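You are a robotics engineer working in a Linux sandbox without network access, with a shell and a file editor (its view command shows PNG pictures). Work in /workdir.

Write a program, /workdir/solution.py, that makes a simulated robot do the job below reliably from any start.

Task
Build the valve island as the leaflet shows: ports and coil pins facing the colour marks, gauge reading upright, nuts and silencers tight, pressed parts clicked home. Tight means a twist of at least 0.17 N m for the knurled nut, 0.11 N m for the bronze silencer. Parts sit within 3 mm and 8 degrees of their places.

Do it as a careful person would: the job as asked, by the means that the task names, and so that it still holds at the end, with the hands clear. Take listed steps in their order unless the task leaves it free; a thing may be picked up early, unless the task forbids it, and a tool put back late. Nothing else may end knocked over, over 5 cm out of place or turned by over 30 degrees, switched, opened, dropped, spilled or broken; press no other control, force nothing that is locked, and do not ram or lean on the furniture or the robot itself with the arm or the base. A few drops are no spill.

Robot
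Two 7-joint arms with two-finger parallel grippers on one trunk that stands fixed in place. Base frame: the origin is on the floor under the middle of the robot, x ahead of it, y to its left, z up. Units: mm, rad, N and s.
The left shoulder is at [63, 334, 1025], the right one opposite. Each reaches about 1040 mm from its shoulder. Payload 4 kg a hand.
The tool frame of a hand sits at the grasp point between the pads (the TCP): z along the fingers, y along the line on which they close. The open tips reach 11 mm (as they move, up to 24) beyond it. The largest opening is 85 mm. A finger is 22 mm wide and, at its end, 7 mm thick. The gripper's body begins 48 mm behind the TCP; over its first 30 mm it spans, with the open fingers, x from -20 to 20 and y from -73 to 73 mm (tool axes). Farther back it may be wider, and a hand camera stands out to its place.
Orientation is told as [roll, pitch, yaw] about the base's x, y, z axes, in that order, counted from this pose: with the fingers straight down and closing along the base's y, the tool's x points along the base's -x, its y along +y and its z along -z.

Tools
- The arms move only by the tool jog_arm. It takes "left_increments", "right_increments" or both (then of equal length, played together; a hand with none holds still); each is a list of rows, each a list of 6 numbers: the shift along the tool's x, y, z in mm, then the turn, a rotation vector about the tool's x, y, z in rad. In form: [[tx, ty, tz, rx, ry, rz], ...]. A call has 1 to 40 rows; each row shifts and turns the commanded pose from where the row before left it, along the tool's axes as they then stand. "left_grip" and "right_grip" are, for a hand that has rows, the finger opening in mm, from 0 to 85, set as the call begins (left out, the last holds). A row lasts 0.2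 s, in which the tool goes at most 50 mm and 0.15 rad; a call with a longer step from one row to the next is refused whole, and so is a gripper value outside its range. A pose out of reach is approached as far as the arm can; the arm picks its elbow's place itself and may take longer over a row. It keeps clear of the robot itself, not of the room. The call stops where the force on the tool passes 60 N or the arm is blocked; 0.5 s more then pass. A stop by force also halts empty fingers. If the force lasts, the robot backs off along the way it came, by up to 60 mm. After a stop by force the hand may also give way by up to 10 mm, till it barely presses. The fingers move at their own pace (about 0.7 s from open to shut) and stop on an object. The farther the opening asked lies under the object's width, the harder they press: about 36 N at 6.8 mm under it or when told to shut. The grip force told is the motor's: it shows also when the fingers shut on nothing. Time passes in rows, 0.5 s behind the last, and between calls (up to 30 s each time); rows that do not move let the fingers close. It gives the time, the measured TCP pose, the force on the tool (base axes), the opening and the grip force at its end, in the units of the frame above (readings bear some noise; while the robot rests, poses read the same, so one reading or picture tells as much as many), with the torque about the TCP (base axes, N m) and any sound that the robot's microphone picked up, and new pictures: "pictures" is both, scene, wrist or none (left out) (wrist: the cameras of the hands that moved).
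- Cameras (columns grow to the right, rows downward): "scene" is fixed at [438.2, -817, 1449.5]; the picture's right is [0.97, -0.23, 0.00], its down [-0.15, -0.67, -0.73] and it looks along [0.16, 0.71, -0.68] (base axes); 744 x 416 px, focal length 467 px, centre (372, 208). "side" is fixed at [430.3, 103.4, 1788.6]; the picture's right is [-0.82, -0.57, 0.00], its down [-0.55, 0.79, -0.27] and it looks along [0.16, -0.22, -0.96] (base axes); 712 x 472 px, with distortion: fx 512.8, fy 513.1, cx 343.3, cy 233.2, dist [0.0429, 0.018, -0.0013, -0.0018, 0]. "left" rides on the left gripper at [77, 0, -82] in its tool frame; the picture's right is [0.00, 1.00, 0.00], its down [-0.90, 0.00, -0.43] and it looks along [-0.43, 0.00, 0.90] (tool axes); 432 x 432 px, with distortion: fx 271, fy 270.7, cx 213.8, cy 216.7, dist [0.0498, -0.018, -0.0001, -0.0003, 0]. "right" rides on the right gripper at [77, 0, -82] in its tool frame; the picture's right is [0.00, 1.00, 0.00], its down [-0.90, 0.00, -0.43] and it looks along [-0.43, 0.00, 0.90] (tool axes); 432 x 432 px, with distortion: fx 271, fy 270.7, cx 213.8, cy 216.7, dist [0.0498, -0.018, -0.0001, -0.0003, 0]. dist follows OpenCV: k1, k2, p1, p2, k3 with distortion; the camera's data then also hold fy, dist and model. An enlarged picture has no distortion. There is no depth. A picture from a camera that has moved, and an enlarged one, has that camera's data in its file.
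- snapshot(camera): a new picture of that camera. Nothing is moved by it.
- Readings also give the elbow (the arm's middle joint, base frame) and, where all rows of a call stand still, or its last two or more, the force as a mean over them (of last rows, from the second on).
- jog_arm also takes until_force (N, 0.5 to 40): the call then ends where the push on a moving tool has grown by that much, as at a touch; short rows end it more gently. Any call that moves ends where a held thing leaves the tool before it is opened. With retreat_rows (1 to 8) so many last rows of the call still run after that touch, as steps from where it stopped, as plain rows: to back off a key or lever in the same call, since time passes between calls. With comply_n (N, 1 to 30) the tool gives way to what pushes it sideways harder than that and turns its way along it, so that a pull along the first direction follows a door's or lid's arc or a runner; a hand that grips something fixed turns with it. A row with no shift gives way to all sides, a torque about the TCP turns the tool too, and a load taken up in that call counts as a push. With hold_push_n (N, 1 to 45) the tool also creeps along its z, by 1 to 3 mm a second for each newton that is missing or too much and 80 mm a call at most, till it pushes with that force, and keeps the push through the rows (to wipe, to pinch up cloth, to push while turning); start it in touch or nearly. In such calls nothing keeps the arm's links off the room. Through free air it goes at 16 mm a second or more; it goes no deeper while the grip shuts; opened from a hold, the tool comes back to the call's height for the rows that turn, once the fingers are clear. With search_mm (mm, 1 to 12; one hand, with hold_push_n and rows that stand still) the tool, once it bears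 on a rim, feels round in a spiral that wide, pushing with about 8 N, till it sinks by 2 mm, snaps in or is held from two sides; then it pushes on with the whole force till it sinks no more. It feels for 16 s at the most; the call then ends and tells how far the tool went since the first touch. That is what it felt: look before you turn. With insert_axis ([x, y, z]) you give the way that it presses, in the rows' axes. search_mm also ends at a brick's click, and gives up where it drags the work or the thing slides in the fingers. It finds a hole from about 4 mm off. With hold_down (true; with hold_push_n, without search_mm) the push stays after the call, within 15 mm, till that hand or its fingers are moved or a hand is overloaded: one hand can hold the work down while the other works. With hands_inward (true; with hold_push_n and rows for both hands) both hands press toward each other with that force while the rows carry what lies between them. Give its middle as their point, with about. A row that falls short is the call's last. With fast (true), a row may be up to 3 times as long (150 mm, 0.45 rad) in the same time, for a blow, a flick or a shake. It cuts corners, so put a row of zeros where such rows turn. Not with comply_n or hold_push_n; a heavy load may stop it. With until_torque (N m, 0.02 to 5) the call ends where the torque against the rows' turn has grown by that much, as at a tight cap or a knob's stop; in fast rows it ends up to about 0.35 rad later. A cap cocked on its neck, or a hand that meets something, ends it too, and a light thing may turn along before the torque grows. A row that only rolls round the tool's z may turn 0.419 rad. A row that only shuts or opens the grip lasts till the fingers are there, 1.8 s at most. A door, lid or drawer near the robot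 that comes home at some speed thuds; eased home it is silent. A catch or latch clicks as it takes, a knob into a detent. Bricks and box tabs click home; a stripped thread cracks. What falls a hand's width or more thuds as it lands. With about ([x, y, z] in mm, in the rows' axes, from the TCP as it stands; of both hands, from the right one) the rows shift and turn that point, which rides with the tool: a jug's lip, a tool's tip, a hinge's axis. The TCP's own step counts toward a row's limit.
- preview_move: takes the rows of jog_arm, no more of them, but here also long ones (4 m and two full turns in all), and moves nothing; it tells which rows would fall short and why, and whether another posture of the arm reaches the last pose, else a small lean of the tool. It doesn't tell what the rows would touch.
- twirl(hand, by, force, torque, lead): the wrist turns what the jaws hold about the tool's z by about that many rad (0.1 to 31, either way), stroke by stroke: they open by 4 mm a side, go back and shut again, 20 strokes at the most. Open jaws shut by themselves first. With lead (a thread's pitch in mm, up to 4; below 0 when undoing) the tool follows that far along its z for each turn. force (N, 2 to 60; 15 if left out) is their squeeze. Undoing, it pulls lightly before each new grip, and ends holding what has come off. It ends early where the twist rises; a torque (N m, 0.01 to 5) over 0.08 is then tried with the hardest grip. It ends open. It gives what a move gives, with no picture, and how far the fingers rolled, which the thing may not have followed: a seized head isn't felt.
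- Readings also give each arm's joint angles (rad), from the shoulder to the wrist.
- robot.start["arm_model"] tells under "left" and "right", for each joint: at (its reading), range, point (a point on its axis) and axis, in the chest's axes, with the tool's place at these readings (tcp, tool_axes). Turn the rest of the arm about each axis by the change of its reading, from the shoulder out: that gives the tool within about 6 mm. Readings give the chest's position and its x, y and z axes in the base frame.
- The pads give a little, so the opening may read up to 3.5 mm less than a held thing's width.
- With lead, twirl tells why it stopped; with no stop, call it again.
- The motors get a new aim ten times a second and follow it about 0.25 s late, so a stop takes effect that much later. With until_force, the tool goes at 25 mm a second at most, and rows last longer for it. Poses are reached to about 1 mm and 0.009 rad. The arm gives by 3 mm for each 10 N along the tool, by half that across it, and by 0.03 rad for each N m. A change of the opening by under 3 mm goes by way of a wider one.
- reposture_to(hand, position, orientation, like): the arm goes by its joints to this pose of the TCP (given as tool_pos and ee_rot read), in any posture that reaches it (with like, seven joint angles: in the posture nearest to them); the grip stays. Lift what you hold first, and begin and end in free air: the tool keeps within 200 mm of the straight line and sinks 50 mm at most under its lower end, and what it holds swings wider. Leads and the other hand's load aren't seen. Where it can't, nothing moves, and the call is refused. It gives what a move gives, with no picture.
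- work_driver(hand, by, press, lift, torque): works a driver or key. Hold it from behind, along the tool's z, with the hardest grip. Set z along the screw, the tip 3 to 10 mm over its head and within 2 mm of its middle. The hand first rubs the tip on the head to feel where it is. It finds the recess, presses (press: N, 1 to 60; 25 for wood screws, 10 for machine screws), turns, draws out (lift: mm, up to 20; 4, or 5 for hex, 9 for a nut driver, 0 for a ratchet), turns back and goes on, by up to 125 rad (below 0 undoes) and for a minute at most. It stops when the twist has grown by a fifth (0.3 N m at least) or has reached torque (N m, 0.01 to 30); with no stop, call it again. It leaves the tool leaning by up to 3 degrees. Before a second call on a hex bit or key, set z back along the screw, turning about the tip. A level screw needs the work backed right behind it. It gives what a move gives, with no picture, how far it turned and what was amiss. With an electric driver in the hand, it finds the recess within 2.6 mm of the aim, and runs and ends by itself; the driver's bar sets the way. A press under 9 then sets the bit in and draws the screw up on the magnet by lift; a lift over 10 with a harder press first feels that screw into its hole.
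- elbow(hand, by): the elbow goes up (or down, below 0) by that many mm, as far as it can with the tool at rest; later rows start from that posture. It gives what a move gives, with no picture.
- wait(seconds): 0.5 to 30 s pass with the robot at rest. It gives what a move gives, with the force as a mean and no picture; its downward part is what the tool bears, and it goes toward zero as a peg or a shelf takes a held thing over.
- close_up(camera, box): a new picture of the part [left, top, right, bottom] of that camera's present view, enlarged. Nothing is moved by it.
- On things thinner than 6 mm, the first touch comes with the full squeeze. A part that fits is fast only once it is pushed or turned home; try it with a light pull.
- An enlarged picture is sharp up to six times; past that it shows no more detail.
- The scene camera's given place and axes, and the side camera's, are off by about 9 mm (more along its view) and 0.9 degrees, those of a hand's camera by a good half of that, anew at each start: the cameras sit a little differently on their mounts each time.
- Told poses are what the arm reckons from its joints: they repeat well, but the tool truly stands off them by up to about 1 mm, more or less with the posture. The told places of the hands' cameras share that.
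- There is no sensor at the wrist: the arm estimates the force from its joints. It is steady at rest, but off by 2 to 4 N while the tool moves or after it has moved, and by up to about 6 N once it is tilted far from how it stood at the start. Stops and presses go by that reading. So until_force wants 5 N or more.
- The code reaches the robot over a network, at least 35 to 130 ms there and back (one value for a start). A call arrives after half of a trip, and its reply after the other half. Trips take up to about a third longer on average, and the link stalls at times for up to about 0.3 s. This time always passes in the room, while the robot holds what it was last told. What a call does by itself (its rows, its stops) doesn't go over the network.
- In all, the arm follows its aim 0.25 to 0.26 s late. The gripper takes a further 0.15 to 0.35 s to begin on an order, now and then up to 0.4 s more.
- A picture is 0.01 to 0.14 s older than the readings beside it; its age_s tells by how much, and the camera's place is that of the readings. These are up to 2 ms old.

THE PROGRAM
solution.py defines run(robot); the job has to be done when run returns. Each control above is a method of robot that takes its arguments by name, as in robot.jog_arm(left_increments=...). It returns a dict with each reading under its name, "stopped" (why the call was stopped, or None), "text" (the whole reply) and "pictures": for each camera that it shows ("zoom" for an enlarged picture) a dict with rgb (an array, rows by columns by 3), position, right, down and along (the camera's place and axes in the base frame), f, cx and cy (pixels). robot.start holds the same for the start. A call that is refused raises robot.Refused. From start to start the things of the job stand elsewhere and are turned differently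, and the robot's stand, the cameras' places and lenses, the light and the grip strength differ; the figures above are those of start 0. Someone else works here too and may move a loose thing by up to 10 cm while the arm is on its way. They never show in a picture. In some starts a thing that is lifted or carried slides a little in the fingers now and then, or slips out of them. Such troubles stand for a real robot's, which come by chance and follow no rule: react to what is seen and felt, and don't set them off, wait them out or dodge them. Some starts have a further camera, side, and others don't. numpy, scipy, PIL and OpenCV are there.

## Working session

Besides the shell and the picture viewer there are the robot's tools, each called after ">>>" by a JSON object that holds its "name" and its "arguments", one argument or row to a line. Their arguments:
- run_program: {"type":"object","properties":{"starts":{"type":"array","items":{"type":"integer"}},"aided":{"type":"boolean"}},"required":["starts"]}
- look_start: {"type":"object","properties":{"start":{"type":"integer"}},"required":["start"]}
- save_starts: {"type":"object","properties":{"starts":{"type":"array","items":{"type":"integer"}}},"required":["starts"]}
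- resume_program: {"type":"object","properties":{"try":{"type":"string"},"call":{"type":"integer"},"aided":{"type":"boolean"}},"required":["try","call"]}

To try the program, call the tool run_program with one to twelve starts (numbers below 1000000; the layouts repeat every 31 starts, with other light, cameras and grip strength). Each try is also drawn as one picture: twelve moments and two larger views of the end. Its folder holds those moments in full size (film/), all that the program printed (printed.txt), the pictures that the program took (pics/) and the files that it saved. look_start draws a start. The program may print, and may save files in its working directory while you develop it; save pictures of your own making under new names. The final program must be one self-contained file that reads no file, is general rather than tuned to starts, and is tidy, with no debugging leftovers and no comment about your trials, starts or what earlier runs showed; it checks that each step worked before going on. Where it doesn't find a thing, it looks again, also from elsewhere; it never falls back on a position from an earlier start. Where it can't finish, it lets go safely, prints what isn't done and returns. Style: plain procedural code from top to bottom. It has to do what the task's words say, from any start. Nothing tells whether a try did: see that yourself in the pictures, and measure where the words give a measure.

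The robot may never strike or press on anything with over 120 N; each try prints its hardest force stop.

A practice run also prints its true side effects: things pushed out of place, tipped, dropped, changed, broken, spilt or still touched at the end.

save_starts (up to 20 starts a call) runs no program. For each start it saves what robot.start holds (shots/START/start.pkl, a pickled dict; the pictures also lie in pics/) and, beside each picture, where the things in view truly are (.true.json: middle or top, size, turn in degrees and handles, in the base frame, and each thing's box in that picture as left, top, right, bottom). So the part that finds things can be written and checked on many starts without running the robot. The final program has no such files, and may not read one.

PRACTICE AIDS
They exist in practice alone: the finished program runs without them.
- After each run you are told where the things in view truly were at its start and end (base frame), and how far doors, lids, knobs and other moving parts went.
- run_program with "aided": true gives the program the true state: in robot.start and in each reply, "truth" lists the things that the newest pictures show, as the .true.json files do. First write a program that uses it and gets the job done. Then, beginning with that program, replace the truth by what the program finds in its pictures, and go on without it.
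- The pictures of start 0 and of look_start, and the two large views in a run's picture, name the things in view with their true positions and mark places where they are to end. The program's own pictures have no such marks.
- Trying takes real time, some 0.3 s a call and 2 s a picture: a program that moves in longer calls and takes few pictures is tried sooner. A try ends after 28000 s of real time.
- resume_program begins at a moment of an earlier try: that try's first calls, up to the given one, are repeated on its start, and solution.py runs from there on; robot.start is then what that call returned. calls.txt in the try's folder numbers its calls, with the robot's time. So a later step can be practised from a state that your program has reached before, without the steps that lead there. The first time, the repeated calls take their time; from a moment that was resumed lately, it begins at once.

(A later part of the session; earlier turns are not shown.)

```bash
cd /workdir && cat src/00_head.py src/20_models.py && cat src/30_arms.py
```

```text
"""Builds the valve island: valves and plate, coils, nuts, silencers, then gauge and coupling.

Lengths are in mm. A pose is a 4 x 4 matrix, in the base frame unless said otherwise.
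"""
from functools import lru_cache

import cv2
import numpy as np
from numpy.linalg import inv, norm
from scipy.optimize import least_squares
from scipy.spatial.transform import Rotation

HANDS = ("left", "right")
SIDE = {"left": 1, "right": -1}

# All that is known of the robot and the bench; filled in as the job goes on.
world = {}


def note(*a): pass
# ---------------------------------------------------------------- the things

# The manifold's frame lies on its top at the middle station; x points away from the colour marks.
BENCH_HEIGHT = 740.0
MANIFOLD_HEIGHT = 36.0
STATIONS = (108.0, 54.0, 0.0, -54.0, -108.0)
EXHAUST_PORTS = ((26.0, -162.0), (-26.0, -162.0))
GAUGE_PORT = (26.0, -220.0)
AIR_PORT = (-30.0, -220.0)
VALVE_COLOURS = ("red", "yellow", "green", "blue")


# A part's frame lies under its middle or bore, and is turned like the manifold's once it is fitted.
def valve_solids(colour):
    solids = [box(-30, 30, -15, 15, 0, 9.5), box(-29.7, 29.7, -14.7, 14.7, 9.5, 27.8, colour),
              drum(4.5, 4.5, 28, 58, at=shift(8)), drum(4, 4, 58, 69.5, at=shift(8)),
              drum(3, 3, 27.8, 28, at=shift(-23.3))]
    for side in (-1, 1):
        port = shift(0, 7 * side, 18) @ turn("y", -90)
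        solids += [drum(5, 5, 30, 37.3, at=port), drum(5, 5, 37.3, 39.3, at=port),
                   box(-8, 20, 13 * side - 1.2, 13 * side + 1.2, 27.8, 30, colour)]
    return solids


def silencer_solids(collar):
    cone = drum(9.5, 8.5, 17, 42.4, "bronze")
    cone["edges"][cone["edges"][:, 2] > 42, -1] = True       # its top is rounded off
    return [cone, collar, drum(6.3, 6.3, 0, 8, "yellow")]


SOLIDS = {
    **{colour + " valve": valve_solids(colour) for colour in VALVE_COLOURS},
    "plate": [box(-29.7, 29.7, -14.7, 14.7, 0.3, 15.8, "black"), box(-30, 30, -15, 15, 0, 9.5, "black"),
              drum(2.8, 2.8, -0.1, 0, "black", shift(21)), drum(2.8, 2.8, -0.1, 0, "black", shift(-21))],
    "coil": [box(-16, 12, -10.8, 10.8, 0, 30, "black"), drum(5, 5, 30, 30.1, "black"), drum(5, 5, -0.1, 0, "black"),
             box(-26, -16, -3.2, 3.2, 23.2, 24), box(-26, -16, 5.1, 5.9, 7.7, 14), box(-26, -16, -5.9, -5.1, 7.7, 14)],
    "nut": [drum(11.9, 11.9, 4, 14.2, "yellow"), drum(9.5, 9.5, 0, 4, "yellow"),
            drum(4.3, 4.3, 14.9, 15), drum(4.3, 4.3, -0.1, 0)],
    "silencer": silencer_solids(drum(10.6, 10.6, 8, 17, "yellow")),
    "coupling": [drum(11.5, 11.5, 25.5, 45.3, "blue"), drum(10.2, 10.2, 14, 25.5), drum(5, 5, 0, 14),
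                 drum(9, 9, 45.3, 52), drum(5.4, 5.4, 52, 52.1, "blue")],
    "gauge": [drum(19.7, 19.7, 22, 40, "black"), drum(18.1, 18.1, 40, 40.1, "white"), drum(7, 7, 14, 22),
              drum(4, 4, 0, 14)],
}
# From close by it shows how a silencer's hexagon is turned.
CLOSE_SHAPES = {"silencer": [silencer_solids(drum(11.5, 11.5, 8, 17, "yellow", turn("z", spin), 6))
                             for spin in range(0, 60, 10)]}
KEY_COLOUR = {**{colour + " valve": colour for colour in VALVE_COLOURS}, "plate": "black", "coil": "black",
              "nut": "yellow", "silencer": "bronze", "coupling": "blue", "gauge": "white"}
COUNT = {kind: {"coil": 4, "nut": 4, "silencer": 2}.get(kind, 1) for kind in SOLIDS}
ROUND = ("nut", "silencer", "coupling", "gauge")
# Parts that look much the same either way up, and the turn that takes the one way to the other.
TURNED_OVER = {kind: shift(z=height) @ turn("x", 180) for kind, height in (("plate", 15.8), ("coil", 30), ("nut", 15))}
STEM_LENGTH = {"silencer": 8.0, "coupling": 14.0, "gauge": 14.0}
DIAL_HEIGHT = 40.0
NEEDLE_HEADING = 135.0      # where the gauge's needle rests when its dial reads upright

# What is fixed to the bench, in the manifold's frame.
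BENCH = box(-278, 226, -651, 545, -37, -36)
MANIFOLD = box(-52, 52, -250, 135, -36, 0)
BLOCK = box(-48, 67, -432, -317, -36, -16)
SCREW_TABS = [box(24, 46, -265, 151, -36, -31), box(-46, -24, -265, 151, -36, -31), box(-1, 20, -446, -303, -36, -31)]
MANIFOLD_PAINTED = ([box(-53, -43, -121, 121, -14, 0)],
                    [drum(9, 9, 0, 2, at=shift(*port)) for port in (GAUGE_PORT, AIR_PORT)],
                    [box(-15, 15, station - 9, station + 9, -1, 0) for station in STATIONS])
WALL = box(224, 400, -800, 700, -36, 900)

# The leaflet's frame lies at the middle of its lower edge, its z running up the sheet.
LEAFLET_LEAN = 15.0
LEAFLET = box(0, 3, -210, 210, 0, 303)
LEAFLET_PRINT = box(0, 1, -205, 205, 40, 303)
LEAFLET_FOOT = placed([box(0, 121, -210, 210, 0, 3)], turn("y", -LEAFLET_LEAN))[0]


# The steps of the leaflet, in its order: each part and its place in the manifold's frame.
STEPS = ([(colour + " valve", (0, y, 0)) for colour, y in zip(VALVE_COLOURS, STATIONS)]
         + [("plate", (0, STATIONS[4], 0))]
         + [("coil", (8, y, 28)) for y in STATIONS[:4]]
         + [("nut", (8, y, 58)) for y in STATIONS[:4]]
         + [("silencer", (*port, -7.7)) for port in EXHAUST_PORTS]
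         + [("gauge", (*GAUGE_PORT, -12)), ("coupling", (*AIR_PORT, -12))])

# How far above its place a part meets the rim of its pins, stem or port, and how far once it has entered.
ENTRY = {"valve": (8.0, 4.5), "plate": (8.0, 4.5), "coil": (42.0, 30.0), "nut": (12.0, 9.8),
         "silencer": (8.0, 6.8), "gauge": (13.5, 10.5), "coupling": (13.5, 10.5)}

# For screwing: the hand's lean, how far its heading may stray, its opening and fingertip height while rolling,
# the rounds that it takes, the fingertip height while tightening, and the twist that counts as tight (N m).
THREADS = {"nut": {"lean": 25, "heading": 28, "opening": 26.5, "rolling": 7.5, "rounds": 23,
                   "tightening": 7.0, "twist": 0.17},
           "silencer": {"lean": 16, "heading": 90, "opening": 21.0, "rolling": 27.0, "rounds": 17,
                        "tightening": 13.0, "twist": 0.11}}
STROKE = 36         # degrees that a tightening stroke goes to either side
FIRST_TURN = 40     # degrees that start a thread before the part is let go

# What the manifold's top shows round the places of the parts.
LANDMARKS = ([box(-15, 15, y - 9, y + 9, 0, 0.1) for y in STATIONS]
             + [drum(3, 3, 0.1, 0.2, at=shift(x, y)) for x in (-9, 0, 9) for y in STATIONS]
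             + [drum(6.5, 6.5, 0, 0.1, at=shift(*port)) for port in EXHAUST_PORTS]
             + [drum(bore + rim, bore + rim, top - 0.1, top, at=shift(*port))
                for rim, top in ((4.1, 1.4), (0, 1.5)) for port, bore in ((GAUGE_PORT, 4.3), (AIR_PORT, 5.3))])


def middle_of(kind):
    """The middle of a part's coloured body."""
    return next(body for body in SOLIDS[kind] if body["colour"])["corners"].mean(0)


def cloud_of(kind):
    """Points along a part's edges."""
    return np.vstack([body["edges"][::4, :3] for body in SOLIDS[kind]])


def fingertip(opening):
    """How far the fingertips reach beyond the TCP."""
    return np.sqrt(57.15 ** 2 - (opening / 2 - 5) ** 2) - 32.8


def slab(half_width, lower, upper):
    """A body of one width between two cuts, each given as (from y, to y, z)."""
    rings = [np.array([[-half_width, y0, z], [half_width, y0, z], [half_width, y1, z], [-half_width, y1, z]], float)
             for y0, y1, z in (lower, upper)]
    return solid(*rings, None)


def finger_solids(opening):
    """Both fingers in the tool's frame: pad, back, knuckle, links and root."""
    tip, y = fingertip(opening), opening / 2
    finger = [box(-11, 11, y, y + 7.3, tip - 38, tip), slab(8, (y, y + 14, tip - 33), (y, y + 12, tip - 9)),
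              slab(13.5, (y + 2, y + 28, tip - 44), (y + 2, y + 14, tip - 33)),
              slab(19.5, (5, 21, -77), (y + 1, y + 15, tip - 38)),
              slab(13.5, (40, 73, -78), (y + 14, y + 28, tip - 44)), box(-20, 20, 0, 28, -78, -48)]
    return finger + placed(finger, turn("z", 180))


# The rest of the hand: palm, cable box, camera, the wrist's own camera; and rings round the last link.
HAND_BOXES = [box(-32, 32, -68, 68, -95, -72), box(-56, -37, -20, 20, -118, -82), box(37, 97, -17, 17, -118, -80),
              box(40, 85, -47, 47, -170, -138)]
HAND_RINGS = corners_of([drum(46, 50, z, z - 15, sides=14) for z in range(-95, -380, -30)])
# ---------------------------------------------------------------- arms

FINGERS_DOWN = turn("x", 180)       # the hand's camera is on the side away from the robot
UPPER_ARM = 421.0
FOREARM = 314.5
WRIST_BEHIND_TCP = 309.5
CAMERA_LEAN = 25.5
CAMERA_MOUNT = shift(77, 0, -82) @ turn("y", -CAMERA_LEAN) @ turn("z", 90)
REST_JOINTS = [-1.12, 0.61, -1.47, 1.77, 0.67, 1.27, -0.49]     # either arm at rest, its elbow up and out
# The least and most for each joint that keep it off its stops, the elbow up and out, and the wrist bent.
EASY_JOINTS = np.array([[-2.8, 0.3, -2.2, 0.3, -2.7, 0.45, -2.7], [2.8, 1.6, -0.3, 2.35, 2.7, 1.8, 2.7]])


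def command(name, **arguments):
    reply = getattr(world["robot"], name)(**arguments)
    if "left_tool_pos" in reply:
        world["reading"] = reply
    sounds = "".join(line for line in reply["text"].splitlines() if line.startswith("heard"))
    if "snap" in sounds:
        world["clicked"] = True
        world.pop("sprung", None)
    if "pop" in sounds:
        world["sprung"] = (working_hand(), apply(tool_pose(working_hand()), [0, 0, 20]))
    return reply


def reading(hand, name):
    return np.array(world["reading"][hand + "_" + name], float)


def tool_pose(hand):
    roll, pitch, yaw = np.degrees(reading(hand, "ee_rot"))
    return shift(*reading(hand, "tool_pos")) @ turn("z", yaw) @ turn("y", pitch) @ turn("x", roll) @ turn("y", 180)


def aimed(point, heading, lean):
    """The tool at a point, its fingers leaning toward a heading, its camera on top."""
    return shift(*point) @ turn("z", heading) @ turn("y", -lean) @ FINGERS_DOWN


def shoulder(hand):
    return np.array([60.0, 330.0 * SIDE[hand], 1025.0])


def bearing(hand, point):
    way = np.asarray(point)[..., :2] - shoulder(hand)[:2]
    return np.degrees(np.arctan2(way[..., 1], way[..., 0]))


def wrapped(degrees):
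    return (degrees + 180) % 360 - 180


def wrist(poses):
    return poses[..., :3, 3] - WRIST_BEHIND_TCP * poses[..., :3, 2]


def heading_of(poses):
    """Where the tool's camera would point to if the tool were set upright."""
    axes = poses[..., :3, :3] * [1, -1, -1]
    return np.degrees(np.arctan2(axes[..., 1, 0] - axes[..., 0, 1], axes[..., 0, 0] + axes[..., 1, 1]))


def wrist_turn(hand, poses):
    """How far the last joint is turned at each pose, if the elbow stands up and out."""
    way = wrist(poses) - shoulder(hand)
    span = np.clip(norm(way, axis=-1, keepdims=True), 250, 725)
    outward = unit(np.cross([0, 0, SIDE[hand]], way))
    to_elbow = unit(outward + SIDE[hand] * np.cross(unit(way), outward))
    along = (span ** 2 + FOREARM ** 2 - UPPER_ARM ** 2) / (2 * span)
    forearm = along * unit(way) - np.sqrt(FOREARM ** 2 - along ** 2) * to_elbow
    return np.degrees(np.arctan2(*(np.sum(forearm * poses[..., :3, axis], -1) for axis in (1, 0))))


def coordinates(hand, pose, turned=None):
    """Place, lean and heading, the heading counted so that no move crosses the last joint's stop."""
    turned = wrist_turn(hand, pose) if turned is None else turned
    middle = bearing(hand, wrist(pose)) - 50 * SIDE[hand]
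    heading = middle + wrapped(heading_of(pose) - turned - middle) + turned
    lean = untwist(pose @ FINGERS_DOWN @ turn("z", -heading))
    return np.r_[pose[:3, 3], lean[3:], heading]


def path_through(hand, poses, mm, rad, turned=None):
    """The poses, with steps of at most mm and rad filled in between."""
    stages = [coordinates(hand, poses[0], turned)]
    for pose in poses[1:]:
        first = stages[-1]
        way = coordinates(hand, pose) - first
        if abs(wrapped(way[6])) < 35:
            way[6] = wrapped(way[6])
        count = int(np.ceil(max(norm(way[:3]) / mm, (norm(way[3:6]) + abs(np.radians(way[6]))) / rad) - 1e-6))
        stages += [first + way * (i + 1) / count for i in range(count)]
    return [twist(stage) @ turn("z", stage[6]) @ FINGERS_DOWN for stage in stages]


def arm_at(hand, joints):
    """The tool's pose at these joint angles, and how it shifts (in m) and turns with each of them."""
    model = world["arms"][hand]
    link, points, axes = shift(*world["reading"]["chest position"]), [], []
    for point, axis, angle in zip(np.array(model["point"]), np.array(model["axis"]), joints - model["at"]):
        points.append(apply(link, point))
        axes.append(link[:3, :3] @ axis)
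        link = link @ twist(np.r_[point, angle * axis]) @ shift(*-point)
    pose = link @ shift(*model["tcp"])
    pose[:3, :3] = link[:3, :3] @ np.transpose(model["tool_axes"])
    return pose, np.c_[np.cross(axes, pose[:3, 3] - points) / 1000, axes].T


def contortion(hand, joints, poses):
    """A cost for how far the joints, moving as little as they can, leave their easy range along the poses."""
    course = [np.array(joints)]
    start, turned = arm_at(hand, course[0])[0], -SIDE[hand] * np.degrees(joints[6])
    for aim in path_through(hand, [start, *poses], 30.0, 0.1, turned):
        pose, rates = arm_at(hand, course[-1])
        miss = np.r_[(aim[:3, 3] - pose[:3, 3]) / 1000, untwist(aim @ inv(pose))[3:]]
        course.append(course[-1] + rates.T @ np.linalg.solve(rates @ rates.T + 4e-4 * np.eye(6), miss))
    excess = abs(course - np.clip(course, *EASY_JOINTS)).max(0)
    return min(np.sum((excess / 0.12) ** 2), 40.0)


def rows_of(path):
    return [untwist(inv(a) @ b).tolist() for a, b in zip(path, path[1:])]


def rows_through(hand, poses, mm=45.0, rad=0.13):
    """The rows that take the tool from where it is through the poses."""
    last_joint = np.degrees(reading(hand, "joint angles")[6])
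    return rows_of(path_through(hand, [tool_pose(hand), *poses], mm, rad, -SIDE[hand] * last_joint))


def jog(hand, rows, grip=None, **options):
    if grip is not None:
        options[hand + "_grip"] = float(np.clip(grip, 0, 85))
    for first in range(0, len(rows), 40):
        reply = command("jog_arm", **{hand + "_increments": rows[first:first + 40]}, **options)
        if reply["stopped"]:
            break
    return reply


def still(count):
    return [[0.0] * 6] * count


def set_fingers(hand, opening):
    jog(hand, still(1), opening)


def error_to(hand, pose):
    """How far the tool is from a pose, in mm and degrees."""
    error = untwist(inv(tool_pose(hand)) @ pose)
    return norm(error[:3]), np.degrees(norm(error[3:]))


def move(hand, *poses, mm=45.0, rad=0.13, grip=None, within=3.0):
    """Goes through the poses and trims the last one. Tells whether the tool got there."""
    reply = jog(hand, rows_through(hand, poses, mm, rad) + still(1), grip)
    for _ in range(4):
        off, askew = error_to(hand, poses[-1])
        blocked = reply["stopped"] or norm(reading(hand, "contact_force")) > 20
        if blocked or off > 25 or askew > 10 or (off < within and askew < within):
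            break
        reply = jog(hand, rows_through(hand, poses[-1:], 10.0) + still(1))
    off, askew = error_to(hand, poses[-1])
    return not reply["stopped"] and off < 3 and askew < 3


def viewpoint(point, distance, heading, lean=CAMERA_LEAN):
    """The tool pose from which the hand's camera looks straight at a point."""
    camera = aimed([0, 0, 0], heading, lean) @ CAMERA_MOUNT
    return aimed(np.asarray(point) - apply(camera, [0, 0, distance]), heading, lean)


def rest_pose(hand):
    return aimed([450, 400 * SIDE[hand], 1000], 0, 5)


def working_hand():
    return max(HANDS, key=lambda hand: error_to(hand, rest_pose(hand))[0])
```

```bash
cd /workdir && cat src/60_planning.py
```

```text
# ---------------------------------------------------------------- room to move

MAP_CORNER = np.array([250.0, -800.0])
MAP_SIZE = (850, 1500)                      # cells of 1 mm
MARGINS = (1, 2, 4, 7, 11, 16)
CARRYING_HEIGHT = 45.0                      # clears small parts even if they have been moved


def draw_heights(heights, solids):
    """Raises a map of heights to the tops of the solids."""
    for body in solids:
        low = np.clip(np.floor(body["corners"][:, :2].min(0) - MAP_CORNER), 0, MAP_SIZE).astype(int)
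        high = np.clip(np.ceil(body["corners"][:, :2].max(0) - MAP_CORNER) + 1, 0, MAP_SIZE).astype(int)
        cells = np.dstack(np.mgrid[low[0]:high[0], low[1]:high[1]]) + MAP_CORNER
        upward = body["normals"][:, 2] + 1e-6
        levels = (body["offsets"] - cells @ body["normals"][:, :2].T) / upward
        top, bottom = levels[..., upward > 0].min(2), levels[..., upward < 0].max(2)
        patch = heights[low[0]:high[0], low[1]:high[1]]
        patch[:] = np.maximum(patch, np.where(top > bottom, top, 0))
    return heights


def map_terrain(without=None, parts=None):
    """Maps how high things stand on the bench, once for each margin round them."""
    if "fixed heights" not in world:
        fixed = fixtures() + placed(SCREW_TABS + [WALL], world["bench"]) + placed([LEAFLET_FOOT], world["leaflet"])
        world["fixed heights"] = draw_heights(np.full(MAP_SIZE, BENCH_HEIGHT, np.float32), fixed)
    parts = [part for part in world["parts"] if part is not without] if parts is None else parts
    heights = draw_heights(world["fixed heights"].copy(), [body for part in parts for body in solids_of(part)])
    layers = []
    for before, margin in zip((0,) + MARGINS, MARGINS):
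        heights = cv2.dilate(heights, disc(margin - before))
        layers.append(heights + 1 + 0.4 * margin)
    world["terrain"] = np.array(layers)


def skin(solids, spacing):
    """Points all over bodies that have four corners below and four above."""
    points = []
    for body in solids:
        cube = body["corners"][[0, 1, 3, 2, 4, 5, 7, 6]].reshape(2, 2, 2, 3)
        for axis in range(3):
            first, last = np.moveaxis(cube, axis, 0)
            count = int(np.ceil(norm(last - first, axis=-1).max() / spacing)) + 1
            cube = np.linspace(first, last, count, axis=axis)
        outer = np.pad(np.zeros(np.subtract(cube.shape[:3], 2), bool), 1, constant_values=True)
        points.append(cube[outer])
    return np.vstack(points)


@lru_cache(maxsize=None)
def hand_cloud(opening):
    """Points on the hand in the tool's frame, each with the least margin that it has to keep."""
    fingers = finger_solids(opening)
    half = len(fingers) // 2
    groups = [skin(fingers[:2] + fingers[half:half + 2], 6), skin(fingers[2:half] + fingers[half + 2:], 10),
              np.vstack([skin(HAND_BOXES, 18), HAND_RINGS])]
    return np.vstack(groups), np.repeat([0, 1, 3], [len(group) for group in groups])


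def depth_in_terrain(poses, points, layers):
    """How deep the deepest of the points lies in the terrain, for each pose."""
    spots = points @ poses[:, :3, :3].transpose(0, 2, 1) + poses[:, None, :3, 3]
    cells = np.clip(spots[..., :2] - MAP_CORNER + 0.5, 0, np.subtract(MAP_SIZE, 1)).astype(int)
    return (world["terrain"][layers, cells[..., 0], cells[..., 1]] - spots[..., 2]).max(1)


def crowding(poses, opening):
    """A cost for how little room the hand has at each pose; infinite where it has none."""
    points, layers = hand_cloud(opening)
    costs = np.full(len(poses), np.inf)
    left = np.flatnonzero(depth_in_terrain(poses, points[::9], layers[::9]) < 0)
    for extra, cost in enumerate((5.0, 1.5, 0.0)):
        left = left[depth_in_terrain(poses[left], points, layers + extra) < 0]
        costs[left] = cost
    return costs


def has_room(pose, opening):
    """Whether the hand would keep clear at a pose, but for what the margins can make up for."""
    return depth_in_terrain(pose[None], *hand_cloud(round(opening)))[0] < 4


def strain(hand, poses, rise=70.0):
    """A cost for how awkward each pose is to reach and to rise from; infinite where out of reach."""
    stretch = np.maximum(*(norm(wrist(poses) + [0, 0, z] - shoulder(hand), axis=-1) for z in (0, rise)))
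    turned = abs(wrist_turn(hand, poses))
    crossed = np.maximum(-SIDE[hand] * wrist(poses)[..., 1], 0)
    costs = (np.maximum(stretch - 620, 0) / 60) ** 2 + (turned / 110) ** 4 + (crossed / 120) ** 2
    return np.where((stretch > 300) & (stretch < 712) & (turned < 160) & (crossed < 200), costs, np.inf)


def low_way(path, heights, load):
    """The path raised no more than to the heights that it needs, so that what slips has no long fall."""
    under = path[:, 2, 3] - (path[:, 2, :3] @ load.T + path[:, 2, 3:]).min(1)
    heights = np.maximum(heights, BENCH_HEIGHT + CARRYING_HEIGHT + under)
    heights[[0, -1]] = np.maximum(heights[[0, -1]], path[[0, -1], 2, 3])
    steps = np.arange(len(path))
    heights = np.max(heights - 10 * np.maximum(abs(steps - steps[:, None]) - 2, 0), 1)
    heights = np.minimum(np.maximum.accumulate(heights), np.maximum.accumulate(heights[::-1])[::-1])
    return [shift(z=heights[step] - path[step, 2, 3]) @ path[step] for step in (*steps[:-1:2], -1)]


def route(hand, start, end, opening, load=None):
    """Poses that lead the hand, and the points of its load, from start to end: straight, or round by the front."""
    points = hand_cloud(round(opening))[0]
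    points = points if load is None else np.vstack([points, load])
    front = world["bench"][0, 3] - (40 if load is None else 100)
    options = []
    for stops in ([start, end], [start, *(shift(min(front - pose[0, 3], 0)) @ pose for pose in (start, end)), end]):
        path = np.array(path_through(hand, stops, 10.0, 0.06))
        ends = np.minimum(*(norm(path[:, :2, 3] - pose[:2, 3], axis=1)
                            + 60 * norm(path[:, :3, :3] - pose[:3, :3], axis=(1, 2)) for pose in (start, end)))
        layers = np.clip(ends // 8, 0, 4).astype(int)[:, None]
        heights = path[:, 2, 3] + depth_in_terrain(path, points, layers) + 15
        if load is None:
            way = [shift(z=max(heights.max() - pose[2, 3], 0)) @ pose for pose in stops]
            cost = max(heights.max(), min(start[2, 3], end[2, 3]))
        else:
            way = low_way(path, heights, load)
            heights = np.array(way)[:, 2, 3]
            cost = np.sum(heights - heights.min())
        options.append((cost + 40 * len(stops), way + [end]))
    return min(options, key=lambda option: option[0])[1]


def in_reach(hand, poses):
    """Asks the robot whether the tool can go through the poses."""
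    for mm in (60.0, 120.0, 250.0, 500.0):
        rows = rows_through(hand, poses, mm, mm / 300)
        if len(rows) <= 40:
            break
    try:
        return "every row is in reach" in command("preview_move", **{hand + "_increments": rows})["text"]
    except world["robot"].Refused:
        return False


# ---------------------------------------------------------------- grasps

def grasps_at(floor, tip_z, headings, width, cost, leans=range(-50, 61, 10), top=np.inf):
    """Ways to hold a part over a spot of the floor that it rests on, each with a cost.

    'floor' and the tool's poses are in the part's frame. 'tip_z' is the fingertips' height over that floor;
    the pads have to get well under the 'top' of a flat part.
    """
    grasps = []
    for heading in headings:
        axes = floor @ turn("z", heading)
        for lean in leans:
            best = float(np.clip(lean / 5, -5, 5))
            z = max(tip_z, 2.8 + 11 * abs(np.sin(np.radians(lean))))
            for ahead in sorted({best, -1.5 * np.sign(lean), 8.0 * np.sign(lean + 1)}):
                if z - ahead * np.tan(np.radians(lean)) < top - 4:
                    grasps.append({"tool": axes @ aimed([ahead, 0, z], 0, lean) @ shift(z=-fingertip(width)),
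                                   "axes": axes, "width": width, "firm": cost < 4,
                                   "cost": cost + ((lean - 15) / 28) ** 2 + abs(ahead - best) / 4})
    return grasps


def beside(z, radius, side=180):
    """The floor under a part that lies on its side, with the heading 'side' of its own frame pointing up."""
    return turn("z", side) @ shift(z=z) @ turn("y", 90) @ shift(z=-radius)


def overhead(z):
    """The floor under a part that stands on its head."""
    return shift(z=z) @ turn("x", 180)


def symmetries(kind, pose):
    """The turns that leave a part looking as it did."""
    step = 10 if kind in ROUND and not shows_dial(kind, pose) else 180 if kind == "plate" else 360
    return np.array([turn("z", angle) for angle in range(0, 360, step)])


def stances(kind, pose, wanted=True, wider=0.0, aside=0.0, sweep=0):
    """For each hand and wanted grasp of a part at a pose: the least cost, the tool's pose and the opening.

    The fingers open by 'wider' more than usual, their middle is 'aside' of the part's, and the hand
    keeps room to turn by 'sweep' degrees.
    """
    grasps = GRASPS[kind]
    tools = pose @ symmetries(kind, pose)[None] @ np.array([grasp["tool"] for grasp in grasps])[:, None]
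    tools = tools @ shift(y=aside)
    widths = np.array([grasp["width"] for grasp in grasps])
    strains = np.array([strain(hand, tools) for hand in HANDS])
    usable = np.isfinite(strains).any(0) & (tools[..., 2, 2] < -0.45) & (abs(tools[..., 2, 1]) < 0.6)
    usable &= np.reshape(wanted, (-1, 1))
    room, openings = np.full(usable.shape, np.inf), np.zeros(usable.shape)
    for width in np.unique(widths):
        chosen = usable & (widths == width)[:, None]
        if chosen.any():
            chosen[chosen] = np.isfinite(crowding(tools[chosen], width + 2))
            choices = np.minimum(width + wider + np.array(list(GAPS)), 85)
            costs = np.full((len(choices), chosen.sum()), np.inf)
            for row, opening, cost in zip(costs, choices, GAPS.values()):
                tight = costs.min(0) > cost
                deeper = shift(z=fingertip(width) - fingertip(opening))
                row[tight] = cost + crowding(tools[chosen][tight] @ deeper, opening)
            room[chosen], openings[chosen] = costs.min(0), choices[costs.argmin(0)]
    costs = np.max([np.roll(strains + room, step, 2) for step in range(sweep // 10 + 1)], 0)
    return best_turns(pose, costs, tools, openings)


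def best_turns(pose, costs, tools, openings):
    rows, best = np.arange(len(tools)), costs.argmin(2)
    return {"pose": pose, "cost": costs.min(2), "tool": tools[rows, best], "opening": openings[rows, best],
            "turns": (costs, tools, openings)}


def all_round(stance):
    """The stances on a round part, apart for each stretch of the way round it."""
    costs, tools, openings = stance["turns"]
    return [{**stance, **best_turns(stance["pose"], costs[:, :, i:i + 2], tools[:, i:i + 2], openings[:, i:i + 2])}
            for i in range(0, costs.shape[2], 2)]


def swung(part, degrees):
    """A part's pose once it is turned where it lies."""
    middle = centre_of(part)
    return shift(*middle) @ turn("z", degrees) @ shift(*-middle) @ part["pose"]


def rough_stances(part, skew, aside):
    """Stances that are askew or off the middle, from which the closing fingers square the part up.

    They do so only across a part's narrow side, and not on a disc that stands on its rim.
    """
    on_rim = part["kind"] in ("nut", "gauge") and abs(part["pose"][2, 2]) < 0.5
    wanted = [10 * bool(aside) < grasp["width"] < 42 and not (on_rim and skew) for grasp in GRASPS[part["kind"]]]
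    source = stances(part["kind"], swung(part, skew), wanted, 0.55 * abs(skew) + 2 * abs(aside), aside)
    return {**source, "cost": source["cost"] + abs(skew) / 4 + abs(aside) / 4, "rough": True}


def is_top_heavy(part):
    return part["kind"] in STEM_LENGTH and tilt_of(part["pose"]) < 70


def leg_costs(kind, first, second):
    return first["cost"] + second["cost"] + second["beyond"] + [grasp["cost"] for grasp in GRASPS[kind]]


def free_spots():
    """The roomiest places in front of the manifold: to the left, in the middle and to the right."""
    taken = world["terrain"][0] > BENCH_HEIGHT + 3
    x, y = np.mgrid[:MAP_SIZE[0], :MAP_SIZE[1]] + MAP_CORNER[:, None, None]
    taken |= x < world["bench"][0, 3] - 240
    room = np.minimum(cv2.distanceTransform(np.uint8(~taken), cv2.DIST_L2, 3), 75)
    spots = []
    for middle in (220, 0, -220):
        cell = np.argmax(room - 0.12 * np.hypot(x - 520, 0.7 * (y - middle)) - 1000 * (room < 48))
        spots.append((x.flat[cell], y.flat[cell]))
    return spots


def possible(stops):
    """Which grasps either hand can take at one of the stops."""
    return np.isfinite([stop["cost"] for stop in stops]).any((0, 1))


def add_stopovers(kind, upright, sources, targets):
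    """Adds places on the bench from where a part can be taken anew, each with the cost of what follows."""
    rests = [rest for rest in attitudes(kind, upright, 30 if upright else 60) if upright or abs(rest[2, 2]) < 0.1]
    if kind == "gauge" and upright:
        rests = [turn("z", heading) for heading in range(0, 360, 60)]
    # A nut that is laid on its side is let go just above the bench, since the pads stand out past it.
    level = BENCH_HEIGHT + 4.5 * (kind == "nut" and not upright)
    wanted = possible(sources + targets)
    for spot in free_spots():
        for rest in rests:
            pose = settled(kind, shift(*spot) @ rest @ shift(*-middle_of(kind)), level)
            stop = stances(kind, pose, wanted)
            stop["beyond"] = REGRASP_COST + min(leg_costs(kind, stop, target).min() for target in targets)
            targets.append(stop)


def best_legs(kind, sources, targets, direct):
    """The cheapest ways from a source to a target, each with the course that the tool takes."""
    costs = np.array([[leg_costs(kind, source, target) for target in targets] for source in sources])
    last = np.array([target["beyond"] == 0 for target in targets])
    costs[np.outer([not direct or "rough" in source for source in sources], last)] = np.inf
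    order = np.argsort(costs, axis=None)[:min(np.isfinite(costs).sum(), 200)]
    legs = []
    for s, t, h, g in zip(*np.unravel_index(order, costs.shape)):
        start, end, pose = sources[s]["tool"][h, g], targets[t]["tool"][h, g], targets[t]["pose"]
        started = pose @ turn("z", -FIRST_TURN * (last[t] and kind in THREADS)) @ inv(pose) @ end
        legs.append({"cost": costs[s, t, h, g], "hand": HANDS[h], "grasp": GRASPS[kind][g], "last": last[t],
                     "from": start, "opening": sources[s]["opening"][h, g],
                     "to": end, "release": targets[t]["opening"][h, g], "end": pose,
                     "course": [shift(z=70) @ start, start, shift(z=70) @ start, shift(z=60) @ end, end, started]})
    return legs


def plan_legs(part, goal, thorough=True, direct=True):
    """Ways to carry a part to its goal, or else to where it can be taken anew; the best first."""
    kind = part["kind"]
    direct = direct and (kind != "gauge" or shows_dial(kind, part["pose"]))
    map_terrain(part)
    sources = [stances(kind, part["pose"])]
    firm = [grasp["firm"] for grasp in GRASPS[kind]]
    targets = [{**stances(kind, goal, firm, sweep=FIRST_TURN * (kind in THREADS)), "beyond": 0.0}]
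    if tilt_of(part["pose"]) > 20:
        sources, targets = all_round(sources[0]) if tilt_of(part["pose"]) > 160 else sources, all_round(targets[0])
    legs = best_legs(kind, sources, targets, direct)
    if not thorough or (legs and legs[0]["cost"] < REGRASP_COST + 2):
        return legs
    if min(source["cost"].min() for source in sources) > 5:
        sources += [rough_stances(part, skew, 0) for skew in (-30, -15, 15, 30)]
    if min(source["cost"].min() for source in sources) > 12 and not is_top_heavy(part):
        sources += [rough_stances(part, skew, aside) for skew in (-36, -22, 0, 22, 36) for aside in (-10, 0, 10)]
    for upright in (True, False):
        if possible(sources).any() and (upright or not legs):
            add_stopovers(kind, upright, sources, targets)
            legs = best_legs(kind, sources, targets, direct)
    return legs


def pushers(height):
    """Poses of the shut hand about to push along x at the origin, on a part of that height; and their costs."""
    tools, costs = [], []
    for lean in (0, 15, 30, 42, 54):
        for toward in range(0, 360 if lean else 1, 15):
            for square in range(0, 360, 45):
                tool = turn("z", toward) @ turn("y", lean) @ turn("z", square - toward) @ FINGERS_DOWN
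                points = apply(tool, hand_cloud(0)[0])
                floor = points[:, 2].min() - 4
                low = points[points[:, 2] < floor + height]
                front = low[low[:, 0] > low[:, 0].max() - 2]
                tools.append(shift(-front[:, 0].max(), -front[:, 1].mean(), -floor) @ tool)
                costs.append(lean / 30 + (front[:, 2].min() - floor) / 10 - np.ptp(front[:, 1]) / 10)
    return np.array(tools), np.array(costs)


def best_starts(starts, costs):
    """The best of some poses of the shut hand, with their costs for either hand."""
    costs = np.array([strain(hand, starts, 40) for hand in HANDS]) + costs
    reached = np.isfinite(costs).any(0)
    costs[:, reached] += crowding(starts[reached], 0)
    best = np.argsort(costs.min(0))[:150]
    return starts[best], costs[:, best]


def push_starts(part, frame, tools, costs):
    """Poses from which to push a part along a frame's x."""
    x, y, _ = apply(inv(frame) @ part["pose"], cloud_of(part["kind"])).T
    asides = np.array([0, -7, 7, -14, 14])
    starts = np.vstack([frame @ shift(x[abs(y - aside) < 12].min(initial=0) - 5, aside) @ tools for aside in asides])
    swing = 2 * np.ptp(x) / np.ptp(y) + abs(asides[:, None]) / 5        # how much the part tends to swing aside
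    return best_starts(starts, np.ravel(costs + swing))


def drag_starts(part, frame):
    """Poses from which to drag a part along a frame's x by its top, pressed behind its middle lest it tip."""
    body, way = next(body for body in solids_of(part) if body["colour"])["corners"], frame[:3, 0]
    top = np.r_[body.mean(0)[:2], body[:, 2].max() + 5] - min(0.3 * np.ptp(body @ way), 7) * way
    choices = np.array([(heading, lean) for heading in range(0, 360, 10) for lean in range(-54, 55, 6)])
    starts = [aimed(top, heading, lean) @ shift(11 * np.sign(lean), 0, -fingertip(0)) for heading, lean in choices]
    rolls = part["kind"] in ROUND and abs(inv(frame) @ part["pose"])[[0, 2], 2].max() < 0.9
    bonus = -np.inf if rolls or is_top_heavy(part) or part["propped"] else 3
    return best_starts(np.array(starts), abs(choices[:, 1] - 20) / 30 - bonus)


def near_edge(points):
    """Whether any of the points is close to the bench's front or ends."""
    x, y, _ = apply(inv(world["bench"]), points).T
    low, high = BENCH["corners"].min(0) + 25, BENCH["corners"].max(0) - 25
    return x.min() < low[0] or y.min() < low[1] or y.max() > high[1]


def awkwardness(part, push):
    """How hard a part will be to grip after a push that may also turn it."""
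    costs = [stances(part["kind"], push @ swung(part, angle))["cost"].min() for angle in range(-40, 41, 20)]
    return np.minimum(costs, HOPELESS).mean()


def plan_nudges(part):
    """Ways to push or drag a part that can't be gripped to where it can, with shut fingers; the best first."""
    points = apply(part["pose"], cloud_of(part["kind"]))
    points = points[points[:, 2] > part["level"] + 7]
    tools, costs = pushers(points[:, 2].max() - part["level"])
    frames = [shift(*centre_of(part)[:2], part["level"]) @ turn("z", heading) for heading in range(0, 360, 15)]
    map_terrain()
    options = []
    for frame in frames:
        drags, drag_costs = drag_starts(part, frame)
        pushes, push_costs = push_starts(part, frame, tools, costs)
        options.append((frame[:3, 0], np.vstack([drags, pushes]), np.hstack([drag_costs, push_costs])))
    map_terrain(part)
    points = points[depth_in_terrain(np.array([shift(*point) for point in points]), np.zeros((1, 3)), 1) < 0]
    plans = []
    for way, starts, costs in options:
        for length in range(5, 281, 5):
            push = shift(*length * way)
            if not len(points) or depth_in_terrain(push[None], points, 0)[0] > 0 or near_edge(apply(push, points)):
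                break
            if length % 20:
                continue
            ends = shift(*5 * way) @ push @ starts
            costs[np.isinf(crowding(ends, 0) + [strain(hand, ends, 40) for hand in HANDS])] = np.inf
            cost = costs.min() + length / 30 + push[0, 3] / 40
            if cost >= min([plan["cost"] + 5 for plan in plans], default=np.inf):
                break
            h, index = np.unravel_index(costs.argmin(), costs.shape)
            left = awkwardness(part, push)
            if left < HOPELESS or way[0] < 0:
                plans.append({"cost": cost + left, "hand": HANDS[h], "push": push, "drags": index < len(drags),
                              "course": [shift(z=50) @ starts[index], starts[index], ends[index]]})
            if left < 4:
                break
    return sorted(plans, key=lambda plan: plan["cost"])


GAPS = {14.0: 0.0, 9.0: 0.7, 5.0: 2.5}        # how much wider than the part the fingers open, and the cost
REGRASP_COST = 6.0
HOPELESS = 35.0                               # the cost that stands for no grasp at all
EITHER_WAY = (0, 180)
CROSSWISE = (90, 270)
ALL_ROUND = range(0, 360, 15)
FEW_LEANS = (-20, 0, 20, 40)
VALVE_GRASPS = (grasps_at(shift(-3), 8, EITHER_WAY, 30, 0)
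                + grasps_at(shift(8), 40, ALL_ROUND, 9, 3)
                + grasps_at(shift(8), 50, range(0, 360, 30), 9, 6, FEW_LEANS)
                + grasps_at(shift(-4.6), 10, CROSSWISE, 69, 5)
                + grasps_at(shift(-17) @ beside(14, 15, 90), 8, CROSSWISE, 29, 5, FEW_LEANS)
                + grasps_at(shift(-17) @ beside(14, 15, 270), 8, CROSSWISE, 29, 5, FEW_LEANS)
                + grasps_at(beside(14, 30), 35, EITHER_WAY, 30, 5, FEW_LEANS))
GRASPS = {
    **{colour + " valve": VALVE_GRASPS for colour in VALVE_COLOURS},
    "plate": (grasps_at(shift(), 3, [0], 30, 0)
              + grasps_at(shift(), 3, [90], 60, 3.5)
              + grasps_at(shift(y=4), 13, [90], 60, 4, (20, 24, 30))
              + grasps_at(beside(8, 15, 90), 12, CROSSWISE, 16, 4, FEW_LEANS)
              + grasps_at(overhead(16), 3, [90], 60, 4)),
    "coil": (grasps_at(shift(-1), 10, EITHER_WAY, 22, 0)
             + grasps_at(shift(-1), 21, EITHER_WAY, 22, 3)
             + grasps_at(shift(-7), 6, CROSSWISE, 38, 6)
             + grasps_at(shift(-2) @ beside(15, 11, 90), 6, CROSSWISE, 30, 4)
             + grasps_at(shift(-2) @ beside(15, 11, 270), 6, CROSSWISE, 30, 4)
             + grasps_at(beside(15, 12), 10, EITHER_WAY, 22, 4, FEW_LEANS)
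             + grasps_at(overhead(30), 10, EITHER_WAY, 22, 4)),
    "nut": (grasps_at(shift(), 3, [0], 24, 0)
            + grasps_at(shift(), 8.5, [0], 24, 2.5, range(-25, 31, 5))
            + grasps_at(shift(2), 14, [0], 24, 4, (20, 22, 24, 27, 30))
            + grasps_at(beside(9, 12), 6, EITHER_WAY, 24, 4, FEW_LEANS)
            + grasps_at(beside(7.5, 12), 6, CROSSWISE, 15, 5, FEW_LEANS)
            + grasps_at(overhead(15), 3, [0], 24, 4, top=11)),
    "silencer": (grasps_at(shift(), 21, [0], 20, 0)
                 + grasps_at(shift(), 35, [0], 19, 4)
                 + grasps_at(beside(29, 10), 6, EITHER_WAY, 20, 3, FEW_LEANS)
                 + grasps_at(beside(21.6, 10), 4, CROSSWISE, 43, 4, [0])),
    "coupling": (grasps_at(shift(), 27, [0], 23, 0)
                 + grasps_at(shift(), 37, [0], 23, 3)
                 + grasps_at(beside(35, 11.5), 7, EITHER_WAY, 23, 3, FEW_LEANS)
                 + grasps_at(beside(26, 11.5), 5, CROSSWISE, 52, 4, [0])),
    "gauge": (grasps_at(shift(), 24, ALL_ROUND, 39.4, 0)
              + grasps_at(beside(31, 19.7), 12, EITHER_WAY, 39.4, 4)
              + grasps_at(overhead(40), 3, [0], 39.4, 4)),
}
```

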